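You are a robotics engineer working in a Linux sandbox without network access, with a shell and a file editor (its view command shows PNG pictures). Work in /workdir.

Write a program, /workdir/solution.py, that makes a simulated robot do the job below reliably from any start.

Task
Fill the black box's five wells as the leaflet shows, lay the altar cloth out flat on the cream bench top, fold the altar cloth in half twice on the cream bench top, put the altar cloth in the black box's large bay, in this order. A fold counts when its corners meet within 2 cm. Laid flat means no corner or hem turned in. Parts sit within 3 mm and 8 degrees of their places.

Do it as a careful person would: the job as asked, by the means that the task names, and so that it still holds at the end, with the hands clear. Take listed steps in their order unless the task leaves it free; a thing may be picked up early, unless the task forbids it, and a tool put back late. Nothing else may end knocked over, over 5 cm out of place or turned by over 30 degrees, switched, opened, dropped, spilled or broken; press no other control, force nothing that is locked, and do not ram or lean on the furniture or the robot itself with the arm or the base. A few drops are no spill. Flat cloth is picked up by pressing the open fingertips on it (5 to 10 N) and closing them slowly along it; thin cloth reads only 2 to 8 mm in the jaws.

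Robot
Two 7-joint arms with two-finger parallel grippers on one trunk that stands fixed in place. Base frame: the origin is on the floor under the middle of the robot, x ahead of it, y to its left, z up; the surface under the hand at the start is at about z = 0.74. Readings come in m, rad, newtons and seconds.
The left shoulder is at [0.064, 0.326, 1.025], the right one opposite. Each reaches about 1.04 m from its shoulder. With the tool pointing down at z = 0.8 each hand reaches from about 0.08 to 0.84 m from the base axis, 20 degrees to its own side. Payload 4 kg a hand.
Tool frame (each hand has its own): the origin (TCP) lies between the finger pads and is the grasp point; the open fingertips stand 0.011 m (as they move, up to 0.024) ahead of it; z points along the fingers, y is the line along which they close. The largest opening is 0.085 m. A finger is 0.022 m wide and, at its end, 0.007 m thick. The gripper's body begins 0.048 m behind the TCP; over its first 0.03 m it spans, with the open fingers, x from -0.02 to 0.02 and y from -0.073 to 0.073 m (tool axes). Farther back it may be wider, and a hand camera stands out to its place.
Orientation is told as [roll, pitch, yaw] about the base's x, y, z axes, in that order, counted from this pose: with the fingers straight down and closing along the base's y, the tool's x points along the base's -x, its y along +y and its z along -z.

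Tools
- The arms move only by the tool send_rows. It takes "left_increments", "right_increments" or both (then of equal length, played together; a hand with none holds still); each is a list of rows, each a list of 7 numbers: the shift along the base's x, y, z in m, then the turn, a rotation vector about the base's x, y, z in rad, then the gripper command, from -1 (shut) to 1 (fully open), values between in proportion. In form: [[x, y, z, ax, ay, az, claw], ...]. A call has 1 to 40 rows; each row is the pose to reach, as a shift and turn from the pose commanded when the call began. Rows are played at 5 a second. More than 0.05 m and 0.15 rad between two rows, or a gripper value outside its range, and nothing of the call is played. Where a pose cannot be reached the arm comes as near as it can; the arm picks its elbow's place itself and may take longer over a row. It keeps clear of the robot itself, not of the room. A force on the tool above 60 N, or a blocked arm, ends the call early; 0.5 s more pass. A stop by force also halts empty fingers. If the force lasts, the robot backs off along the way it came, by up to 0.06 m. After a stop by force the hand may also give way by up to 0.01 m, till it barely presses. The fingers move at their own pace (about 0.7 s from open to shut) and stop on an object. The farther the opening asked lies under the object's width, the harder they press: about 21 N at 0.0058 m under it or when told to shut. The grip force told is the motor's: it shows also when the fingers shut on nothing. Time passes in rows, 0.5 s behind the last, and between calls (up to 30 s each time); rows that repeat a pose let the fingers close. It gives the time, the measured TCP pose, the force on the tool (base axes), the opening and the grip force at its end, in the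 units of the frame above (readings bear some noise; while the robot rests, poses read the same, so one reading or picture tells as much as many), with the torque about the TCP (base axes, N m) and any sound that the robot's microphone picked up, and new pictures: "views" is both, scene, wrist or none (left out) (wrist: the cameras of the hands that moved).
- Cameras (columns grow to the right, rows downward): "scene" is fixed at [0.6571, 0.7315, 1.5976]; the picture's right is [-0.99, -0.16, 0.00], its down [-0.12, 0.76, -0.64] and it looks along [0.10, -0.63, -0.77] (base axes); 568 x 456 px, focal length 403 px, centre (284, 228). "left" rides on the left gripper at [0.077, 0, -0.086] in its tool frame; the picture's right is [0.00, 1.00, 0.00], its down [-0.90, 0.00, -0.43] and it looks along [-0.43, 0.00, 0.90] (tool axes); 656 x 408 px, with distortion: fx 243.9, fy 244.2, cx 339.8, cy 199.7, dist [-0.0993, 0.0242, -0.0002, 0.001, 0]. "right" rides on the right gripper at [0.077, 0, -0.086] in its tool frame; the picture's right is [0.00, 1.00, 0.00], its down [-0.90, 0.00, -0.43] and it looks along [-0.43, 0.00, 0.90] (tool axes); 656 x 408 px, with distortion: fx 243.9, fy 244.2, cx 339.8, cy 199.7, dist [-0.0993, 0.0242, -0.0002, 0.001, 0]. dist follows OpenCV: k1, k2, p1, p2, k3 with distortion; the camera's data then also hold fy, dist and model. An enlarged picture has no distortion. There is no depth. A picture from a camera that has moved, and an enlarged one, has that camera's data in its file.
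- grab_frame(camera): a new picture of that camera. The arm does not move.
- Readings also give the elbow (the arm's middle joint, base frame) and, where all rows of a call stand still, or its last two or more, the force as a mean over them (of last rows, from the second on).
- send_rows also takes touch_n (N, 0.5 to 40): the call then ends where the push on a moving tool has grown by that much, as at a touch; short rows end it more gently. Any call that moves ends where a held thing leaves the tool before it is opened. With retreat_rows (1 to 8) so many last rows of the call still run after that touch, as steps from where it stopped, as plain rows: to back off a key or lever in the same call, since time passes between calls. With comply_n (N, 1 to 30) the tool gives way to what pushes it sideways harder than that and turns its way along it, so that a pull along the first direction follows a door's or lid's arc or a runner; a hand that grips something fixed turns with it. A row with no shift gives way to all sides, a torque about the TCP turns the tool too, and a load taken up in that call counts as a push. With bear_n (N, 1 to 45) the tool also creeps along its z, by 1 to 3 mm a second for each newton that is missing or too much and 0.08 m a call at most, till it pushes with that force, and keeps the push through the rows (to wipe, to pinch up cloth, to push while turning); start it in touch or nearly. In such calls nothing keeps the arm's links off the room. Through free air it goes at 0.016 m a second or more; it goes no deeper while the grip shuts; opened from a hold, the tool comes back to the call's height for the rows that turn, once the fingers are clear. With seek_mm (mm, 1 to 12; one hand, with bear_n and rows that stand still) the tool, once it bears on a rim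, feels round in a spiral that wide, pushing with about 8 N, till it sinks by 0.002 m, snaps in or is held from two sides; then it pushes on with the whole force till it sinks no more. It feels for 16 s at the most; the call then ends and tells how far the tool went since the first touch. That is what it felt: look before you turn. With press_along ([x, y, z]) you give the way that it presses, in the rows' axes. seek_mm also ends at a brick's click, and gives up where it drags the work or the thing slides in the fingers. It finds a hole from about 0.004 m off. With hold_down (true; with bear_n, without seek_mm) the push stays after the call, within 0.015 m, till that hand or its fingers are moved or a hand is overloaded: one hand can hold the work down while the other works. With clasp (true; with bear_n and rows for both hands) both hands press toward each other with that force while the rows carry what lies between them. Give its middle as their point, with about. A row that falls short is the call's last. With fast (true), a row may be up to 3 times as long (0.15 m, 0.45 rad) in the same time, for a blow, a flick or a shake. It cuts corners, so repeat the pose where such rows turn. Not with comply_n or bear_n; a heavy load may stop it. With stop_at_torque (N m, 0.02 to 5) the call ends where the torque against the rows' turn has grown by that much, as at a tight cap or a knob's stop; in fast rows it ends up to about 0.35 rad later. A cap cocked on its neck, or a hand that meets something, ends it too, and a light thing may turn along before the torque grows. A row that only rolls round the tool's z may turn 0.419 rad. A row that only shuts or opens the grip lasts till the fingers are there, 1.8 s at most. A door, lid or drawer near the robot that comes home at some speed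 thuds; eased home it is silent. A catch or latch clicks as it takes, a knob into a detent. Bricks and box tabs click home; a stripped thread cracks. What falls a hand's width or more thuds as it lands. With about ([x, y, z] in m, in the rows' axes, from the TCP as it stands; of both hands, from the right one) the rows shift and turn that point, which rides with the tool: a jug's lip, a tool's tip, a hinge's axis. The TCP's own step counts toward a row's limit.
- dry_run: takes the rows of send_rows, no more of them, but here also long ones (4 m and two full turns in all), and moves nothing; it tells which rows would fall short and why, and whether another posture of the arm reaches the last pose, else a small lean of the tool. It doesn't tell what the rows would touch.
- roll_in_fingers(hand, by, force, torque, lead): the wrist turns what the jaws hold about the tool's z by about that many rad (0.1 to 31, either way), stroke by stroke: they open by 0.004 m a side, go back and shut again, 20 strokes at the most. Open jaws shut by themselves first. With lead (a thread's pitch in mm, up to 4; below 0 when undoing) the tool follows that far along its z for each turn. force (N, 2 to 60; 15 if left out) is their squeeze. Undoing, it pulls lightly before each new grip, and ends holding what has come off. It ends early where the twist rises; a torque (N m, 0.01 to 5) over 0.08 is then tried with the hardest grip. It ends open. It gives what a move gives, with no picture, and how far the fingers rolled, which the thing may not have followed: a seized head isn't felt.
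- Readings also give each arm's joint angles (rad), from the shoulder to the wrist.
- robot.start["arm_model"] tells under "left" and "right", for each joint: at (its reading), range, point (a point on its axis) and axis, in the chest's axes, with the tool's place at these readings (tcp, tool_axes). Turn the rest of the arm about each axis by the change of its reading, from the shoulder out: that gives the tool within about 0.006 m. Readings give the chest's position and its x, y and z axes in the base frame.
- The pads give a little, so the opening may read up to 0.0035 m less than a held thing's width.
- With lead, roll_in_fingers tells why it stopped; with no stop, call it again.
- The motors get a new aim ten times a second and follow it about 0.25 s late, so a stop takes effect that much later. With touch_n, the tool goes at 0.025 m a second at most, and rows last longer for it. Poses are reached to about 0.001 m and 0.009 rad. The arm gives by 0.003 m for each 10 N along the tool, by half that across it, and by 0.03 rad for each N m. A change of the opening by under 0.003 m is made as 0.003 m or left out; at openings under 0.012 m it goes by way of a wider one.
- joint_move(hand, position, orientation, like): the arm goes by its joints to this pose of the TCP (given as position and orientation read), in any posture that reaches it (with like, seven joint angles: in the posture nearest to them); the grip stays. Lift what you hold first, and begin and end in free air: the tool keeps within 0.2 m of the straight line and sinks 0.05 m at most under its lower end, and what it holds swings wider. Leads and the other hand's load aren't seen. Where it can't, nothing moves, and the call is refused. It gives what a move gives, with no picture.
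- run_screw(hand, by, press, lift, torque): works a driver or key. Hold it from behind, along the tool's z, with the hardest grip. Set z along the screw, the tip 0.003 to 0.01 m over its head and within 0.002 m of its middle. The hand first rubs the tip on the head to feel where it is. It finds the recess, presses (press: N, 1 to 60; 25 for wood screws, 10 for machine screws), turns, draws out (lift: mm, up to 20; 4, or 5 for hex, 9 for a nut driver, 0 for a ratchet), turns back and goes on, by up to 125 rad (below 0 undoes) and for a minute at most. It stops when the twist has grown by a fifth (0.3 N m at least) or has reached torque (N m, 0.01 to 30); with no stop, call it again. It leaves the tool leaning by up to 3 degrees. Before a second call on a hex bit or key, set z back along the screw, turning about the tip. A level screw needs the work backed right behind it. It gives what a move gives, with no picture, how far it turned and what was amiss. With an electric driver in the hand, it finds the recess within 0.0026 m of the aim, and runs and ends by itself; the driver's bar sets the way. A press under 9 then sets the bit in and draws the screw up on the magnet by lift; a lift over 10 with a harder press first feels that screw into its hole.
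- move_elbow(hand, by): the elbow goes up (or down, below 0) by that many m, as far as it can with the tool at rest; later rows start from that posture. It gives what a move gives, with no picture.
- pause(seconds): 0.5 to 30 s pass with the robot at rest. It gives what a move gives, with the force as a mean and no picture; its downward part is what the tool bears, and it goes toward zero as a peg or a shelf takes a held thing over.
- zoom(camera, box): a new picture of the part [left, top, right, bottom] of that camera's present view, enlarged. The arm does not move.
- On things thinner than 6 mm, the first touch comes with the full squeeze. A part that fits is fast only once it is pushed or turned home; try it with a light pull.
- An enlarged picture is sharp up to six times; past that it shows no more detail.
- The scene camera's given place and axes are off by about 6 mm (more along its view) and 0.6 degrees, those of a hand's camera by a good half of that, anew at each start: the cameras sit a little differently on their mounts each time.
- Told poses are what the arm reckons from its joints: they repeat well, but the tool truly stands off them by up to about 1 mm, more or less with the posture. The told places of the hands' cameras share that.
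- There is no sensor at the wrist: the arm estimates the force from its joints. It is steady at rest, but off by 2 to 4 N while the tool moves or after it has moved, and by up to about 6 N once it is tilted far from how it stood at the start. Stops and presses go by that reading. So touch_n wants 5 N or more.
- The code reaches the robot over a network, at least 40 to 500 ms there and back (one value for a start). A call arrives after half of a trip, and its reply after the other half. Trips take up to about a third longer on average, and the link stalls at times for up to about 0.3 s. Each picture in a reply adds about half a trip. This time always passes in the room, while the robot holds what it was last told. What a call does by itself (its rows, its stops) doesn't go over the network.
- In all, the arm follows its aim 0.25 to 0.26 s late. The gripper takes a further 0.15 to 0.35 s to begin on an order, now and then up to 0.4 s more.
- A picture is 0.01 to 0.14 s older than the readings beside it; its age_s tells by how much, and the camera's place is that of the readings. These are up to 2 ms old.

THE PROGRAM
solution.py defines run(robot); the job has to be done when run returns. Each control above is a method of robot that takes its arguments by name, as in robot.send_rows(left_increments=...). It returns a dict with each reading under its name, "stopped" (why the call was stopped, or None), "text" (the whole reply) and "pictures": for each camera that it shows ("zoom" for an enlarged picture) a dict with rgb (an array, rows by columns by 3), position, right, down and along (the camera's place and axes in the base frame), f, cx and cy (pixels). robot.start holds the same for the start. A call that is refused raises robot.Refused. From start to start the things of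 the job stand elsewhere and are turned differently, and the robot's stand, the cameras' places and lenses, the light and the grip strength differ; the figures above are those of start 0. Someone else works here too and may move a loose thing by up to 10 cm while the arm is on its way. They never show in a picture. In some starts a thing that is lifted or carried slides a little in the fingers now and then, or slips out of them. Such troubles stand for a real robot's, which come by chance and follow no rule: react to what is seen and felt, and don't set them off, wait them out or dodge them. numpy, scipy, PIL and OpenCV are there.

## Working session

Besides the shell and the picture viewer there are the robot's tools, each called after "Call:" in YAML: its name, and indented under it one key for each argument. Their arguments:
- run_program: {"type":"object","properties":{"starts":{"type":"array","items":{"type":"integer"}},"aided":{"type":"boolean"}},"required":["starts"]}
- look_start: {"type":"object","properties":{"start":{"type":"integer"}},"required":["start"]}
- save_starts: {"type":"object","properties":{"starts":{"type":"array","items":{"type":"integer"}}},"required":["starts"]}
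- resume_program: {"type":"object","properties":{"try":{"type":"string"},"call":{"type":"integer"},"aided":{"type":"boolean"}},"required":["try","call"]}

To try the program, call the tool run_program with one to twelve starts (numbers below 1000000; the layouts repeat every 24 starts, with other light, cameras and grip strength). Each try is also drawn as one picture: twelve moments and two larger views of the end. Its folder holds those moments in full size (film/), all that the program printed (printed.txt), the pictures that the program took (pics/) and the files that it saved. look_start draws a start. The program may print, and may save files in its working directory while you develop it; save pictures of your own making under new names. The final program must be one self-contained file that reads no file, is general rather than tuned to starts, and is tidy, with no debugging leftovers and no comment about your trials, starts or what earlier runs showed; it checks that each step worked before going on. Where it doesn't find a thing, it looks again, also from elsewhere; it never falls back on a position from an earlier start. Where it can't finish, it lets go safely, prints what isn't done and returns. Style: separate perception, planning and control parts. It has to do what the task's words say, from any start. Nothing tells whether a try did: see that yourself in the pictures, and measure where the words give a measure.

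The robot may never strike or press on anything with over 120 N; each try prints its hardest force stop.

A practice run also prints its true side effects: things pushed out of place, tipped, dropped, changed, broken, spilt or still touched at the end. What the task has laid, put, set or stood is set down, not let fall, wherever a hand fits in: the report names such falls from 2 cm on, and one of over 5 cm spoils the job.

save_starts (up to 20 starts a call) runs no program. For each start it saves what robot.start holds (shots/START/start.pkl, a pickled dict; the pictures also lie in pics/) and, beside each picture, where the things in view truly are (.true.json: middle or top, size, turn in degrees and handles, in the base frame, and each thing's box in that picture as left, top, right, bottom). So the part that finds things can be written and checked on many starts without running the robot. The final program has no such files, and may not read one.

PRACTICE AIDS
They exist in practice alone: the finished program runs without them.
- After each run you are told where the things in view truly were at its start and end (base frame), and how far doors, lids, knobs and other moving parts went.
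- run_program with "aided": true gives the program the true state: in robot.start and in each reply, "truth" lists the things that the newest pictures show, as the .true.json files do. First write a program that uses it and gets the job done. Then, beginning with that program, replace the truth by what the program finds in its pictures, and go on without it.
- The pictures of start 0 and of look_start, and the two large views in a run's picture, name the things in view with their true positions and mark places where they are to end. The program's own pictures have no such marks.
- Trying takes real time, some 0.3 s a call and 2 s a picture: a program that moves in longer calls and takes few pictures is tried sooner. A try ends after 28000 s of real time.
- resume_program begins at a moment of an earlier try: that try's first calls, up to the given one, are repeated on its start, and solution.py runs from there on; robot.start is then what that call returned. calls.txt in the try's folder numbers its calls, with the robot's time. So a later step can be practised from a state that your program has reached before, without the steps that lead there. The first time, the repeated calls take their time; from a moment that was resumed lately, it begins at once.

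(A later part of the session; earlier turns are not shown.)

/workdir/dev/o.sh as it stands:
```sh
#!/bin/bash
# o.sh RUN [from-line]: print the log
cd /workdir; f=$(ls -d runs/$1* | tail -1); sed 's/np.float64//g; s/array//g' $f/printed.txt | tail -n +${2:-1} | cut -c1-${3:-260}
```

```bash
cd /workdir; cat src/b_reach* src/f_plan_kit* src/h_wells*
```

```text
# ======================================================================================
# Planning: reach
# ======================================================================================

SHOULDER = {"left": np.array([0.06, 0.33, 1.025]), "right": np.array([0.06, -0.33, 1.025])}
OUTWARD = {"left": 1.0, "right": -1.0}
WRIST_TO_TCP, UPPER_ARM, FOREARM = 0.3095, 0.42, 0.314
CAMERA_SEAT = np.array([0.077, 0.0, -0.086])
PLUMB_LEAN = 0.445  # the lean at which a hand's camera looks straight down


def nearer_hand(point):
    return min(HANDS, key=lambda hand: span(point, SHOULDER[hand]))


def rest_pose(hand):
    return SHOULDER[hand] + [0.38, 0.1 * OUTWARD[hand], 0.0], tool(0.0, 0.2)


def wrist_offset(hand, at, axes):
    return at - WRIST_TO_TCP * axes[:, 2] - SHOULDER[hand]


def forearm_bearing(hand, at, axes):
    return bearing(wrist_offset(hand, at, axes) + 0.05 * heading(0.0)) - 0.25 * OUTWARD[hand]


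def free_facing(hand, at, axes, facing):
    """The same facing, counted within the last joint's range."""
    middle = forearm_bearing(hand, at, axes)
    return middle + wrap(facing - middle)


def forearm_way(wrist):
    """The forearm's direction, elbow up, with the wrist at this offset from the shoulder."""
    length, level = np.linalg.norm(wrist), np.hypot(wrist[0], wrist[1])
    dip = np.arccos(np.clip((length ** 2 + FOREARM ** 2 - UPPER_ARM ** 2) / (2 * length * FOREARM), -1, 1))
    slope = np.arctan2(wrist[2], level) - dip
    return np.array([wrist[0] / level * np.cos(slope), wrist[1] / level * np.cos(slope), np.sin(slope)])


def spare_reach(hand, at, axes):
    """The room in metres that the pose leaves to the arm's nearest limit; below 0 it is out of reach."""
    wrist = wrist_offset(hand, at, axes)
    length = np.linalg.norm(wrist)
    if length > UPPER_ARM + FOREARM:
        return UPPER_ARM + FOREARM - 0.004 - length
    bend = np.arccos(np.clip(forearm_way(wrist) @ axes[:, 2], -1, 1))
    twist = abs(wrap(swing_and_facing(axes)[1] - forearm_bearing(hand, at, axes)))
    return min(UPPER_ARM + FOREARM - 0.004 - length, length - 0.27, 0.2 * (2.0 - bend), 0.2 * (2.6 - twist))


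def easy_posture(hand, at):
    inward = -OUTWARD[hand] * bearing(at - SHOULDER[hand])
    return [inward - 0.4, 0.6, -0.6, 1.4, 0.3, 1.5, -0.4]


def viewpoint(hand, target, distance, facings, leans=(PLUMB_LEAN, 0.6, 0.75, 0.9, 1.05, 1.2), ahead=0.0):
    """The first pose in reach whose camera has the target at this distance, `ahead` rad above its axis."""
    for lean, facing in itertools.product(leans, facings):
        axes = tool(facing, lean)
        slant = lean - PLUMB_LEAN + ahead
        camera = target + distance * (np.cos(slant) * UP - np.sin(slant) * heading(facing))
        at = camera - axes @ CAMERA_SEAT
        if spare_reach(hand, at, axes) > 0.005:
            return at, axes
    return None


# ======================================================================================
# Planning: the parts
# ======================================================================================

GRIP_HEIGHT = 0.051  # of the TCP above a standing part's foot
JAW_PLAY = 0.012
OVER_PARTS = 0.875   # a TCP at this height passes over all parts
SLIDE_ROOM = 0.025   # kept under a carried part, which may slide down in the fingers
TIP_AHEAD = 0.022    # of the fingertips before the TCP when nearly shut


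@dataclass
class Grasp:
    at: np.ndarray
    axes: np.ndarray
    opening: float
    room: float = 0.0
    raises: bool = False  # whether more lean stands the part up


def obstacle_points(box, poses):
    """Points on the box's rim and on the parts {part: pose}."""
    top = box.grid(np.linspace(-BOX_HALF, BOX_END, 54), np.linspace(-BOX_HALF, BOX_HALF, 44), BOX_TOP).reshape(-1, 3)
    rim = top[np.abs(box.local(top)).max(1) > BAY_HALF - 0.001]
    points = [rim, rim - 0.012 * UP]
    for part, pose in poses.items():
        hull = Look((), tuple((part.width / 2, z) for z in np.linspace(0, part.height, 8)), sides=12)
        points.append(pose.foot + hull.outline @ pose.axes.T)
    return np.vstack(points)


def hand_room(at, axes, opening, points):
    """The least gap between the points and the fingers, their links, the gripper's body and its camera."""
    local = (points - at) @ axes
    local[:, 1] = np.abs(local[:, 1])
    half = opening / 2
    blocks = np.array([[(-0.011, half, -0.005), (0.011, half + 0.009, TIP_AHEAD)],
                       [(-0.014, half, -0.025), (0.014, half + 0.017, -0.005)],
                       [(-0.02, half, -0.048), (0.02, half + 0.032, -0.025)],
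                       [(-0.038, 0, -0.3), (0.038, 0.07, -0.06)],
                       [(0.04, 0, -0.12), (0.1, 0.025, -0.07)]])
    beyond = np.maximum(blocks[:, :1] - local, local - blocks[:, 1:])
    return float((np.linalg.norm(np.maximum(beyond, 0), axis=-1) + np.minimum(beyond.max(-1), 0)).min())


def reaches(hand, at, axes, margin=0.005):
    """Whether the hand gets to the pose from above."""
    return min(spare_reach(hand, at, axes), spare_reach(hand, at_height(at, OVER_PARTS), axes)) > margin


def grip_point(foot, facing, lean):
    """Where the TCP is when the pads' ends hold a part that stands on `foot`."""
    return foot + GRIP_HEIGHT * UP - 0.016 * np.sin(lean) * heading(facing)


def seating_facing(hand, box, part, lean):
    """The facing at the well that keeps the fingers out of the row and a prism's faces in line; or None."""
    row = box.yaw + PI / 2
    facings = [row + side * PI / 6 for side in (-1, 1, -5, 5)] if part.prism else [row, row + PI]
    spares = {facing: min(spare_reach(hand, grip_point(well_of(box, part, z), facing, lean), tool(facing, lean))
                          for z in (WELL_FLOOR, OVER_PARTS - GRIP_HEIGHT + 0.015)) for facing in facings}
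    facing = max(spares, key=lambda f: min(spares[f], 0.05) - 0.01 * abs(wrap(f)))
    return facing if spares[facing] > 0.008 else None


def plan_standing_grasp(hand, box, part, pose, points):
    """A grasp of a standing part that is clear of the points and leans as little as the way to its well allows."""
    for lean in np.arange(PLUMB_LEAN, 1.1, 0.05):
        seat = seating_facing(hand, box, part, lean)
        if seat is None:
            continue
        first, step = (bearing(pose.axes[:, 0]), PI / 3) if part.prism else (seat, PI / 18)
        options = []
        for facing in first + np.arange(round(2 * PI / step)) * step:
            grasp = Grasp(grip_point(pose.foot, facing, lean), tool(facing, lean), part.width + JAW_PLAY)
            if reaches(hand, grasp.at, grasp.axes):
                grasp.room = hand_room(grasp.at, grasp.axes, grasp.opening, points)
                options.append((min(grasp.room, 0.012) - 0.003 * abs(wrap(facing - seat)), grasp))
        if options:
            return max(options, key=lambda option: option[0])[1]
    return None


def plan_lying_grasp(hand, part, pose, points, margin=0.005):
    """A grasp of a fallen part. The best kind faces its top, so that raising the hand's lean stands it up."""
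    way, options = bearing(pose.axes[:, 2]), []
    kinds = [(0.0, lean, height, 0.02 - 0.004 * lean) for lean in (-0.45, -0.3, -0.15) for height in (0.044, 0.038)]
    kinds += [(swing, lean, part.height / 2, 0.002 * np.cos(swing) ** 2 - 0.002 * abs(lean))
              for swing in (0.0, PI, PI / 2, -PI / 2) for lean in (0.0, 0.3, 0.6, -0.3)]
    for swing, lean, height, merit in kinds:
        axes, middle = tool(way + swing, lean), pose.along(height)
        tips = middle - UP * (part.width / 2 - 0.003 - 0.011 * abs(np.sin(lean)))
        at = tips - TIP_AHEAD * axes[:, 2] + 0.008 * np.sin(lean) * heading(way + swing)
        opening = min(FULL_OPEN, (part.width if np.cos(swing) ** 2 > 0.5 else part.height) + JAW_PLAY)
        if reaches(hand, at, axes, margin):
            room = hand_room(at, axes, opening, points)
            options.append((min(room, 0.002) * 10 + merit, Grasp(at, axes, opening, room, merit > 0.01)))
    return max(options, key=lambda option: option[0])[1] if options else None


def plan_set_down(hand, box, part, held, now, upright, spots, points):
    """The TCP pose that stands or lays the held part on the nearest of the spots where it can be taken again.
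    `held` is the part's pose in the tool's frame and `now` in the base frame."""
    closing = now.axes @ held.axes[1]
    raised = Rotation.align_vectors([UP, closing], [now.axes[:, 2], closing], weights=[100, 1])[0].as_matrix()
    for spot in sorted(spots, key=lambda spot: span(spot, now.foot)):
        if np.linalg.norm((points - spot)[:, :2], axis=1).min() < 0.075:
            continue
        for yaw in bearing(spot - SHOULDER[hand]) + np.array([-0.35, 0.35, -0.7, 0.7, -1.1, 1.1, -1.5, 1.5]):
            if upright:
                pose = Pose(spot, turn(UP * (yaw - bearing(closing) - PI / 2)) @ raised @ now.axes)
            else:
                axes = turn(UP * (yaw - bearing(now.axes[:, 2]))) @ now.axes
                pose = Pose(spot + UP * part.width / 2 - 0.03 * axes[:, 2], axes)
            axes = pose.axes @ held.axes.T
            at = pose.foot - axes @ held.foot
            if (reaches(hand, at, axes, 0.015) and np.linalg.norm(wrist_offset(hand, at, axes)) > 0.36
                    and min(hand_room(at - back * axes[:, 2], axes, 0.05, points) for back in (0, 0.06)) > 0.012):
                again = (plan_standing_grasp(hand, box, part, pose, points) if upright
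                         else plan_lying_grasp(hand, part, pose, points, margin=0.025))
                if again and (upright or again.raises):
                    return at, axes
    return None


def carry_lift(route, points):
    """The height at which a held part's foot passes the points along this route."""
    way = np.vstack([np.linspace(a, b, 20) for a, b in zip(route, route[1:])])
    near = np.linalg.norm(points[:, None, :2] - way[:, :2], axis=-1).min(1) < 0.06
    return max([BOX_TOP, *points[near, 2]]) + SLIDE_ROOM


# ======================================================================================
# Control: filling the wells
# ======================================================================================

class Wells:
    """Finds the box and the parts and seats these, with the hand that is nearer to the box."""

    def __init__(self, arms, eyes, bench):
        self.arms, self.eyes, self.bench = arms, eyes, bench
        self.hand, self.box, self.overview = "right", None, None
        self.poses, self.seated = {}, set()

    # ---- looking

    def lookouts(self):
        """Pictures of the bench top from one place after another, the box's surroundings first."""
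        lefts = (-0.3, 0.0, -0.55, 0.3, 0.55)
        if self.box:
            lefts = self.bench.local(self.box.origin)[1] + np.array([0.0, 0.2, -0.25, 0.45])
        for ahead, left in itertools.product((0.17, 0.08), lefts):
            target = self.bench.point(ahead, left, BENCH_Z)
            hand = self.hand if self.box else nearer_hand(target)
            facings = (self.bench.yaw, bearing(target - SHOULDER[hand]))
            pose = viewpoint(hand, target, 0.4, facings, ahead=0.2)
            if pose:
                self.hand = hand
                self.arms.travel(hand, *pose, OVER_PARTS, FULL_OPEN)
                self.overview = self.eyes.look(hand, rebalance=True)
                yield self.overview

    def prepare(self):
        """Find the box, calibrate the camera on its stars and note where the parts are."""
        for view in self.lookouts():
            found = find_box(view)
            if found and self.calibrate(view, *found):
                self.note(self.eyes.view(self.hand, view.picture))
                return
        raise Failed("the box was not found")

    def calibrate(self, view, box, stars):
        sightings = [(view.picture, stars)]
        for swing in (1.2, -1.2):
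            facings = [self.bench.yaw + swing * share for share in (1, 0.8, 0.6, 0.4, 0)]
            pose = viewpoint(self.hand, box.origin, 0.24, facings, ahead=0.1)
            if pose:
                self.arms.travel(self.hand, *pose, OVER_PARTS)
                view = self.eyes.look(self.hand)
                sightings += [(view.picture, found[1]) for found in [find_box(view)] if found]
        mount, misfit = fit_mount(sightings, box)
        log("calib", len(sightings), mount, misfit)  # DEV
        if len(sightings) < 3 or misfit > 0.0005:
            return False
        self.eyes.mount[self.hand] = mount
        return self.note_box(self.eyes.view(self.hand, view.picture))

    def note_box(self, view):
        found = find_box(view)
        if found:
            self.box and span(self.box.origin, found[0].origin) > 0.002 and log("BOX MOVED", self.box, found[0])  # DEV
            self.box = found[0]
        return bool(found)

    def sightings(self, view, part, near, allowed=0.0012):
        """The likely poses of the part on the bench's front half, the best first."""
        allowed += 0.7 * view.pixel_size(at_height(near, BENCH_Z + 0.04))
        return [pose for pose in find_part(view, part, near, self.box)
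                if pose.misfit < allowed and -0.01 < self.bench.local(pose.along(0.03))[0] < 0.4
                and not any(span(pose.foot, well_of(self.box, other)) < 0.012 for other in self.seated)]

    def note(self, view):
        """Note where the picture shows the parts that are still to be seated."""
        middle = view.on_level(view.centre, BENCH_Z)
        for part in set(PARTS) - self.seated:
            for pose in self.sightings(view, part, middle)[:1]:
                self.poses[part] = pose
        log("noted", {p.name[:4]: (q.foot[:2].round(3).tolist(), q.upright, round(q.misfit, 4)) for p, q in self.poses.items()})  # DEV

    def obstacles(self, but=None):
        poses = {**self.poses, **{part: Pose(well_of(self.box, part), np.eye(3)) for part in self.seated}}
        return obstacle_points(self.box, {part: pose for part, pose in poses.items() if part != but})

    def leads(self, part):
        if part in self.poses:
            yield self.poses.pop(part)
        for view in self.lookouts():
            self.note_box(view)
            self.note(view)
            self.poses.pop(part, None)
            yield from self.sightings(view, part, view.on_level(view.centre, BENCH_Z))[:3]

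    def locate(self, part):
        """The part's pose, as seen from close by just now."""
        for lead in self.leads(part):
            for _ in range(3):
                pose = self.inspect_standing(part, lead) if lead.upright else self.inspect_fallen(part, lead)
                log("inspect", part.name, lead.foot, lead.upright, "->", pose and (pose.foot.round(4).tolist(), pose.axes[:, 2].round(2).tolist(), round(pose.misfit, 5)), tell(self.arms, part))  # DEV
                if pose and pose.upright == lead.upright and span(pose.along(0.03), lead.along(0.03)) < 0.012:
                    return pose
                lead = pose or self.second_guess(part, lead)
                if not lead:
                    break
        raise Failed(f"the {part.name} was not found")

    def second_guess(self, part, lead):
        """Where else the part may be, by a new picture: at the same place the other way up, or elsewhere."""
        view = self.eyes.look(self.hand)
        self.note_box(view)
        poses = [pose for pose in self.sightings(view, part, lead.foot, allowed=0.004)
                 if pose.upright != lead.upright and span(pose.along(0.03), lead.along(0.03)) < 0.05]
        poses += [pose for pose in self.sightings(view, part, lead.foot) if span(pose.foot, lead.foot) > 0.012]
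        return min(poses, key=lambda pose: pose.misfit - 0.001 * (pose.upright != lead.upright), default=None)

    def inspect_standing(self, part, lead):
        grasp = plan_standing_grasp(self.hand, self.box, part, lead, self.obstacles(part))
        if not grasp:
            return None
        hover = at_height(grasp.at, lead.foot[2] + 0.122) - 0.012 * unit(at_height(grasp.axes[:, 0], 0))
        self.arms.travel(self.hand, hover, grasp.axes, max(hover[2], OVER_PARTS - 0.01), 0.06)
        view = self.eyes.close_up(self.hand, lead.along(part.height), 0.035)
        poses = find_part(view, part, lead.foot, self.box, fallen=False)
        return poses[0] if poses and poses[0].misfit < 0.0007 else None

    def inspect_fallen(self, part, lead):
        middle, views = lead.along(part.height / 2), []
        outward = bearing(middle - SHOULDER[self.hand])
        above = viewpoint(self.hand, middle, 0.24, (outward,), ahead=0.1)
        for shift in (0.09, -0.09, 0.0) if above else ():
            at = above[0] + shift * heading(outward + PI / 2)
            if spare_reach(self.hand, at, above[1]) > 0:
                self.arms.travel(self.hand, at, above[1], OVER_PARTS, FULL_OPEN)
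                views.insert(0, self.eyes.close_up(self.hand, middle, 0.06))
        pose = find_fallen(views, part, middle, self.box)
        return pose if pose and abs(pose.axes[2, 2]) < 0.8 else None

    # ---- handling

    def holds(self, part):
        return self.arms.opening(self.hand) > part.width - 0.008

    def take(self, part, pose, grasp):
        """Shut the fingers on the part. Returns its pose in the tool's frame, or None with the hand back up."""
        arms, hand = self.arms, self.hand
        top = max(pose.along(part.height)[2], pose.foot[2] + part.width / 2, BOX_TOP)
        above = at_height(grasp.at, top + 0.027)
        arms.travel(hand, above, grasp.axes, max(above[2], min(arms.place(hand)[2], OVER_PARTS - 0.015)), grasp.opening)
        arms.go(hand, Step(grasp.at, grasp.axes), touch_n=8)
        log("take", arms.place(hand) - grasp.at, "room", grasp.room)  # DEV
        if np.linalg.norm(arms.place(hand) - grasp.at) < 0.007:
            arms.go(hand, Step(opening=0.0))
            log("grip", arms.opening(hand))  # DEV
            if abs(arms.opening(hand) - (grasp.opening - JAW_PLAY)) < 0.007:
                held = pose.held_at(arms.place(hand), arms.axes(hand))
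                held.foot[1] -= held.along(part.height / 2)[1]
                return held
        self.let_go(grasp.opening)
        return None

    def let_go(self, opening, back=0.0):
        arms, hand = self.arms, self.hand
        clear = arms.place(hand) - back * unit(at_height(arms.axes(hand)[:, 0], 0) + 1e-6) + 0.3 * back * UP
        arms.go(hand, Step(opening=opening), Step(), Step(), Step(clear), Step(at_height(clear, OVER_PARTS)))

    def put_on_bench(self, part, held, upright):
        """Stand the held part on a free spot, or lay it there so that it can be stood up."""
        arms, hand = self.arms, self.hand
        opening = min(FULL_OPEN, arms.opening(hand) + JAW_PLAY + 0.004)
        grid = self.bench.grid(np.arange(0.09, 0.25, 0.03), np.arange(-0.6, 0.6, 0.03), BENCH_Z).reshape(-1, 3)
        spots = [spot for spot in grid if is_bare(self.overview, spot)]
        goal = plan_set_down(hand, self.box, part, held, held.carried_to(arms.place(hand), arms.axes(hand)),
                             upright, spots, self.obstacles(part))
        if not goal:
            raise Failed(f"there is no free spot for the {part.name}")
        at, axes = goal
        log("put on bench", upright, at, axes[:, 2])  # DEV
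        arms.travel(hand, at + SLIDE_ROOM * UP, axes, OVER_PARTS + SLIDE_ROOM)
        if self.holds(part):
            arms.go(hand, Step(at - 0.015 * UP, axes), touch_n=7)
            log("touch", arms.place(hand) - at, arms.reading["right_joint angles"], tell(arms, part))  # DEV
            self.poses[part] = held.carried_to(at_height(arms.place(hand), at[2]), arms.axes(hand))
        self.let_go(opening, back=0.05 if axes[2, 2] > -0.6 else 0.0)
        arms.reset_posture(hand, *rest_pose(hand))

    def stand_up(self, part, pose):
        grasp = plan_lying_grasp(self.hand, part, pose, self.obstacles(part))
        if not grasp:
            raise Failed(f"the {part.name} lies out of reach")
        held = self.take(part, pose, grasp)
        if held:
            self.put_on_bench(part, held, upright=grasp.raises)

    def carry(self, part, held, axes, spot, rise=0.0, then=()):
        """Bring the held part's foot over the spot, high enough to go on over the spots `then`."""
        arms, hand = self.arms, self.hand
        route = [arms.place(hand) + arms.axes(hand) @ held.foot, spot, *then]
        at = at_height(spot, carry_lift(route, self.obstacles(part)) + rise) - axes @ held.foot
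        arms.travel(hand, at, axes, at[2])
        self.holds(part) or log("LOST", arms.place(hand))  # DEV
        return self.holds(part)

    def lower(self, held, axes, spot, rim):
        """Lower the held part until it touches, and tell how far above the spot its foot then is."""
        arms, hand = self.arms, self.hand
        home = spot - axes @ held.foot
        over = home + UP * (rim - spot[2] + SLIDE_ROOM)
        if arms.go(hand, Step(at_height(home, arms.place(hand)[2]), axes), Step(over)):
            arms.settle(hand, over, axes)
            arms.go(hand, Step(home - 0.006 * UP, axes), touch_n=7)
        return arms.place(hand)[2] - home[2]

    def seat(self, part, held):
        """Carry the held part to its well and lower it in. True if it has gone to the bottom."""
        arms, hand = self.arms, self.hand
        lean = np.arccos(-arms.axes(hand)[2, 2])

        def seating_axes():
            return tool(seating_facing(hand, self.box, part, lean) or self.box.yaw + PI / 2, lean)

        for attempt in range(3):
            near_end = -np.sign(seating_axes()[:, 0] @ heading(self.box.yaw + PI / 2))
            for inward, rise in ((0.0, 0.0), (0.06, 0.08), (0.13, 0.15)):
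                before = self.box.point(WELL_ROW, part.well + 0.04 * near_end, 0)
                if not self.carry(part, held, seating_axes(), self.box.point(WELL_ROW - inward, 0.09 * near_end, 0),
                                  rise, [before]):
                    return False
                if self.note_box(self.eyes.look(hand)):
                    break
            axes = seating_axes()
            if attempt:
                floor, before = self.box.point(0.04, 0, EMBLEM_Z), self.box.point(0.08, part.well, 0)
                self.carry(part, held, axes, floor)
                held.foot = held.foot - axes.T @ UP * self.lower(held, axes, floor, EMBLEM_Z)
                log("gauged", held.foot, tell(arms, part))  # DEV
                self.carry(part, held, axes, before, 0.02)
            short = self.lower(held, axes, well_of(self.box, part), BOX_TOP)
            log("insert", attempt, short, arms.force(hand), tell(arms, part))  # DEV
            if attempt and 0.006 < short < 0.024 and self.holds(part):
                level = arms.place(hand)[2]
                arms.go(hand, Step(rows=2), bear_n=9, seek_mm=4, press_along=[0, 0, -1])
                short += arms.place(hand)[2] - level
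                log("seek", short, tell(arms, part))  # DEV
            if not self.holds(part):
                return False
            if -0.005 < short < 0.006:
                self.let_go(part.width + JAW_PLAY)
                return True
        self.put_on_bench(part, held, upright=True)
        return False

    def is_seated(self, part):
        view = self.eyes.look(self.hand)
        self.note_box(view)
        return shows_in_well(view, self.box, part)

    def place(self, part):
        for _ in range(8):
            pose = self.locate(part)
            if not pose.upright:
                self.stand_up(part, pose)
                continue
            grasp = plan_standing_grasp(self.hand, self.box, part, pose, self.obstacles(part))
            held = grasp and self.take(part, pose, grasp)
            if held and self.seat(part, held) and self.is_seated(part):
                self.seated.add(part)
                log("SEATED", part.name, well_of(self.box, part), tell(self.arms, part))  # DEV
                return
        raise Failed(f"the {part.name} would not go into its well")

    def fill(self):
        self.prepare()
        for _ in range(3):
            for part in PARTS:
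                if part not in self.seated:
                    self.place(part)
            view = next(view for view in self.lookouts() if self.note_box(view))
            self.seated = {part for part in PARTS if shows_in_well(view, self.box, part)}
            log("check", [p.name for p in self.seated])  # DEV
            if len(self.seated) == len(PARTS):
                return
        raise Failed("the parts do not stay in their wells")
```

Call:
resume_program:
  try: "040_start3"
  call: 79
  aided: true

```text
start 3: the program ran to its end; ended at 196 s after 35 calls; force stops 0; side effects: none; picture: runs/046_start3/film.png
truly, at the start (base frame, m): altar kit box middle [0.769, -0.378, 0.757], turned -93.0 degrees; votive candle middle [0.592, -0.322, 0.769], turned -90.0 degrees; moon oil bottle middle [0.654, -0.118, 0.779], turned -130.0 degrees; rose salt jar middle [0.582, -0.438, 0.771], turned -107.0 degrees; jade point middle [0.616, -0.261, 0.776], turned -88.0 degrees; incense tube middle [0.617, -0.381, 0.772], turned -115.0 degrees; altar cloth middle [0.727, 0.349, 0.761], its own corners [[0.628, 0.423, 0.742], [0.646, 0.276, 0.741], [0.698, 0.228, 0.741], [0.849, 0.38, 0.741]], 33% lying open; cream bench top top [0.9, 0.05, 0.74], turned -180.0 degrees; black box's large bay top [0.77, -0.352, 0.744], turned 177.0 degrees
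truly, at the end (base frame, m): altar kit box middle [0.769, -0.377, 0.757], turned -93.0 degrees; votive candle middle [0.844, -0.486, 0.781], turned -90.0 degrees; moon oil bottle middle [0.802, -0.483, 0.791], turned -128.0 degrees; rose salt jar middle [0.761, -0.481, 0.783], turned -107.0 degrees; jade point middle [0.721, -0.479, 0.788], turned -63.0 degrees; incense tube middle [0.681, -0.477, 0.784], turned -115.0 degrees; altar cloth middle [0.721, 0.145, 0.741], its own corners [[0.566, 0.305, 0.741], [0.564, -0.01, 0.741], [0.874, -0.014, 0.741], [0.882, 0.297, 0.741]], 100% lying open; cream bench top top [0.9, 0.05, 0.74], turned -180.0 degrees; black box's large bay top [0.771, -0.351, 0.744], turned 177.0 degrees
33], -1.11, np.float64(0.98)), ([0.558, 0.266], 0.12, np.float64(0.93)), ([0.7, 0.044], 1.43, np.float64(0.81))]
[151.9]  open 0.69 top 0.79 (0.637 0.437 0.741) (0.558 0.266 0.741) (0.701 0.040 0.741) (0.897 0.265 0.741) 01:188 02:402 03:312 12:267 13:339 23:298
[151.9] wipe {'right': ([0.585, 0.27], [0.586, 0.008]), 'left': ([0.648, 0.408], [0.586, 0.292])}
[165.1] wiped {'right': [-0.0002, 0.0047, 0.0025, 1.7, 5.3, 5.1], 'left': [0.0004, -0.002, 0.001, -1.4, -2.3, 5.1]}
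[165.1]  open 0.87 top 0.781 (0.570 0.309 0.740) (0.574 -0.013 0.741) (0.817 -0.021 0.741) (0.874 0.285 0.741) 01:322 02:412 03:305 12:243 13:423 23:311
[168.7] survey [0.7063, 0.1536, 0.742] area 0.8559 sure 1.0
[168.7] flat? False [0.2586, 0.3143, 0.31, 0.3169] 0.0623 [([0.867, 0.284], -2.52, np.float64(0.95)), ([0.557, 0.293], -0.7, np.float64(0.96)), ([0.577, -0.015], 1.0, np.float64(0.65)), ([0.821, -0.021], 2.07, np.float64(0.84))]
[168.7]  open 0.89 top 0.78 (0.557 0.295 0.741) (0.575 -0.015 0.741) (0.821 -0.023 0.741) (0.869 0.284 0.741) 01:311 02:413 03:312 12:246 13:419 23:311
[168.7] wipe {'right': ([0.807, 0.003], [0.87, 0.008]), 'left': ([0.844, 0.267], [0.87, 0.292])}
[178.9] wiped {'right': [-0.0019, 0.0023, 0.002, -0.7, -0.8, 5.9], 'left': [-0.0012, -0.0022, 0.0013, -2.9, -2.2, 6.9]}
[178.9]  open 1.0 top 0.751 (0.575 0.292 0.741) (0.588 -0.017 0.741) (0.896 -0.010 0.741) (0.891 0.307 0.741) 01:309 02:441 03:316 12:308 13:444 23:317
[183.2] survey [0.7371, 0.1452, 0.742] area 0.9717 sure 1.0
[183.2] flat? False [0.3087, 0.3143, 0.3171, 0.3134] 0.0093 [([0.889, 0.303], -2.38, np.float64(0.83)), ([0.576, 0.289], -0.69, np.float64(0.97)), ([0.588, -0.016], 0.88, np.float64(0.58)), ([0.894, -0.008], 2.36, np.float64(0.71))]
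[183.2]  open 1.0 top 0.751 (0.576 0.292 0.741) (0.588 -0.017 0.741) (0.894 -0.011 0.741) (0.891 0.305 0.741) 01:309 02:439 03:315 12:306 13:442 23:316
[183.2] wipe {'left': ([0.598, 0.271], [0.586, 0.292]), 'right': ([0.606, 0.006], [0.586, 0.008])}
[192.1] wiped {'left': [-0.0001, -0.0018, 0.0011, 0.3, -2.0, 6.6], 'right': [0.0017, 0.0015, 0.0023, 2.2, 1.5, 6.6]}
[192.1]  open 1.0 top 0.745 (0.567 0.309 0.741) (0.562 -0.009 0.741) (0.874 -0.014 0.741) (0.884 0.297 0.741) 01:318 02:446 03:317 12:312 13:444 23:311
[195.3] survey [0.7207, 0.1448, 0.742] area 0.9786 sure 1.0
[195.3] end open 1.0 top 0.749 (0.566 0.305 0.741) (0.564 -0.010 0.741) (0.874 -0.014 0.741) (0.882 0.297 0.741) 01:315 02:443 03:316 12:310 13:442 23:311
[195.3] cpu 4.5623 real 173.823
```

```bash
cd /workdir; dev/o.sh 046 1 330; ls runs/046_start3/pics
```

```text
[138.8] survey [0.7325, 0.3339, 0.742] area 0.3039 sure 1.0
[138.8] flat? False [0.2758, 0.5278, 0.1489, 0.1623] 0.1049 [([0.843, 0.381], -2.67, (0.86)), ([0.626, 0.421], -0.6, (0.59)), ([0.644, 0.277], 1.37, (0.89)), ([0.697, 0.231], 0.81, (0.98)), ([0.846, 0.305], 3.04, (0.71))]
[138.8]  open 0.33 top 0.812 (0.628 0.423 0.742) (0.646 0.276 0.741) (0.698 0.228 0.741) (0.849 0.380 0.741) 01:148 02:207 03:225 12:71 13:228 23:214
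[138.8] wipe {'left': ([0.716, 0.251], [0.703, 0.062])}
[148.4] wiped {'left': [0.0007, 0.0011, 0.0025, 1.9, 0.1, 7.1]}
[148.4]  open 0.69 top 0.789 (0.637 0.437 0.741) (0.558 0.266 0.741) (0.702 0.037 0.741) (0.897 0.265 0.741) 01:188 02:405 03:312 12:271 13:339 23:300
[151.9] survey [0.7207, 0.2505, 0.742] area 0.6502 sure 1.0
[151.9] flat? False [0.3078, 0.3007, 0.3024, 0.2513] 0.0919 [([0.89, 0.267], -3.06, (0.93)), ([0.635, 0.433], -1.11, (0.98)), ([0.558, 0.266], 0.12, (0.93)), ([0.7, 0.044], 1.43, (0.81))]
[151.9]  open 0.69 top 0.79 (0.637 0.437 0.741) (0.558 0.266 0.741) (0.701 0.040 0.741) (0.897 0.265 0.741) 01:188 02:402 03:312 12:267 13:339 23:298
[151.9] wipe {'right': ([0.585, 0.27], [0.586, 0.008]), 'left': ([0.648, 0.408], [0.586, 0.292])}
[165.1] wiped {'right': [-0.0002, 0.0047, 0.0025, 1.7, 5.3, 5.1], 'left': [0.0004, -0.002, 0.001, -1.4, -2.3, 5.1]}
[165.1]  open 0.87 top 0.781 (0.570 0.309 0.740) (0.574 -0.013 0.741) (0.817 -0.021 0.741) (0.874 0.285 0.741) 01:322 02:412 03:305 12:243 13:423 23:311
[168.7] survey [0.7063, 0.1536, 0.742] area 0.8559 sure 1.0
[168.7] flat? False [0.2586, 0.3143, 0.31, 0.3169] 0.0623 [([0.867, 0.284], -2.52, (0.95)), ([0.557, 0.293], -0.7, (0.96)), ([0.577, -0.015], 1.0, (0.65)), ([0.821, -0.021], 2.07, (0.84))]
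[168.7]  open 0.89 top 0.78 (0.557 0.295 0.741) (0.575 -0.015 0.741) (0.821 -0.023 0.741) (0.869 0.284 0.741) 01:311 02:413 03:312 12:246 13:419 23:311
[168.7] wipe {'right': ([0.807, 0.003], [0.87, 0.008]), 'left': ([0.844, 0.267], [0.87, 0.292])}
[178.9] wiped {'right': [-0.0019, 0.0023, 0.002, -0.7, -0.8, 5.9], 'left': [-0.0012, -0.0022, 0.0013, -2.9, -2.2, 6.9]}
[178.9]  open 1.0 top 0.751 (0.575 0.292 0.741) (0.588 -0.017 0.741) (0.896 -0.010 0.741) (0.891 0.307 0.741) 01:309 02:441 03:316 12:308 13:444 23:317
[183.2] survey [0.7371, 0.1452, 0.742] area 0.9717 sure 1.0
[183.2] flat? False [0.3087, 0.3143, 0.3171, 0.3134] 0.0093 [([0.889, 0.303], -2.38, (0.83)), ([0.576, 0.289], -0.69, (0.97)), ([0.588, -0.016], 0.88, (0.58)), ([0.894, -0.008], 2.36, (0.71))]
[183.2]  open 1.0 top 0.751 (0.576 0.292 0.741) (0.588 -0.017 0.741) (0.894 -0.011 0.741) (0.891 0.305 0.741) 01:309 02:439 03:315 12:306 13:442 23:316
[183.2] wipe {'left': ([0.598, 0.271], [0.586, 0.292]), 'right': ([0.606, 0.006], [0.586, 0.008])}
[192.1] wiped {'left': [-0.0001, -0.0018, 0.0011, 0.3, -2.0, 6.6], 'right': [0.0017, 0.0015, 0.0023, 2.2, 1.5, 6.6]}
[192.1]  open 1.0 top 0.745 (0.567 0.309 0.741) (0.562 -0.009 0.741) (0.874 -0.014 0.741) (0.884 0.297 0.741) 01:318 02:446 03:317 12:312 13:444 23:311
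[195.3] survey [0.7207, 0.1448, 0.742] area 0.9786 sure 1.0
[195.3] end open 1.0 top 0.749 (0.566 0.305 0.741) (0.564 -0.010 0.741) (0.874 -0.014 0.741) (0.882 0.297 0.741) 01:315 02:443 03:316 12:310 13:442 23:311
[195.3] cpu 4.5623 real 173.823
101_right.json
101_right.png
103_left.json
103_left.png
103_right.json
103_right.png
104_scene.json
104_scene.png
107_left.json
107_left.png
108_zoom.json
108_zoom.png
116_left.json
116_left.png
117_zoom.json
117_zoom.png
124_right.json
124_right.png
125_zoom.json
125_zoom.png
133_right.json
133_right.png
134_zoom.json
134_zoom.png
141_right.json
141_right.png
142_zoom.json
142_zoom.png
```

View /workdir/runs/046_start3/film.png

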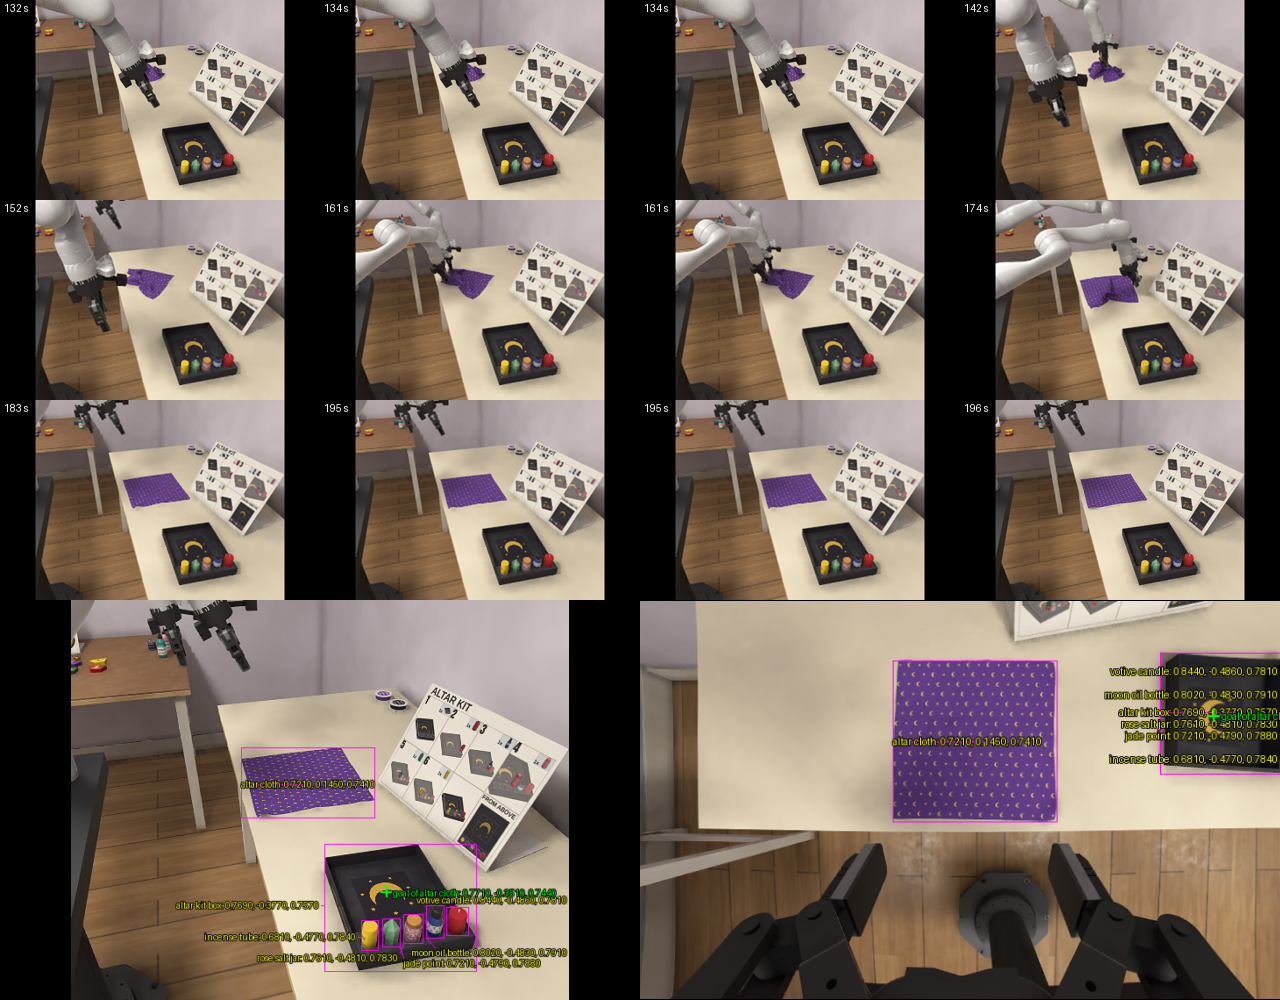

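```bash
cd /workdir; cat dev/m12.py; cat dev/L.py; python3 dev/m12.py 2 'runs/046_start3/pics/1[34]*_zoom*'
```

```text
import sys; sys.path.insert(0,'dev'); from L import *
g=src('a_head','d_view','e_kit','e2_cloth'); globals().update(g)
ims=[]
for pat in sys.argv[2:]:
  for f in sorted(glob.glob(pat+'.png')):
    p=load(f[:-4]); ref=p if 'zoom' not in f else load(sorted(glob.glob(os.path.dirname(f)+'/*_right.png'))[-1][:-4])
    v=View(p,white=bench_colour(ref['rgb'])); o=find_cloth(v); im=cv2.resize(p['rgb'][...,::-1],(656,408)).copy(); k=np.array([656,408])/v.size
    if o:
        for q,s in zip(v.project(o.points)*k,o.sure): cv2.circle(im,tuple(q.round().astype(int)),1,(0,255,0) if s else (0,0,255),-1)
        for c in o.corners():
            a,b=(v.project(np.array([c.point,c.point+0.035*heading(c.inward)]))*k).round().astype(int); cv2.line(im,tuple(a),tuple(b),(0,255,255),2); cv2.putText(im,'%.2f'%c.merit,tuple(a+[5,-5]),0,0.5,(255,0,0),2)
        q=o.quad(); print(f,'area %.2f'%(o.area/CLOTH_SIDE**2),'sides',sides_of(q).round(3),'dep %.4f'%o.departure(q),'sure %.2f'%o.sure.mean(),lies_flat(o),q[:,:2].round(3).tolist())
    cv2.putText(im,f.split('/')[1]+' '+os.path.basename(f)[:-4],(3,14),0,0.5,(0,0,255),1); ims.append(im)
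n=int(sys.argv[1])
while len(ims)%n: ims.append(ims[0]*0)
cv2.imwrite('tmp/a.png',np.vstack([np.hstack(ims[i:i+n]) for i in range(0,len(ims),n)]))
import json,glob,os,sys,numpy as np,cv2
def src(*names):
    g={}
    code=''.join(open('/workdir/src/'+n+'.py').read() for n in names)
    exec(compile(code,'src','exec'),g); return g
def load(path):
    p=json.load(open(path+'.json')); p['rgb']=cv2.imread(path+'.png')[...,::-1].copy(); return p
def run(prefix): return sorted(glob.glob('/workdir/runs/%s*'%prefix))[-1]
runs/046_start3/pics/134_zoom.png area 0.97 sides [0.309 0.314 0.317 0.312] dep 0.0094 sure 1.00 False [[0.573, 0.29], [0.577, -0.018], [0.891, -0.011], [0.885, 0.305]]
runs/046_start3/pics/142_zoom.png area 0.98 sides [0.316 0.312 0.315 0.317] dep 0.0064 sure 1.00 True [[0.556, -0.013], [0.872, -0.015], [0.876, 0.297], [0.561, 0.304]]
```

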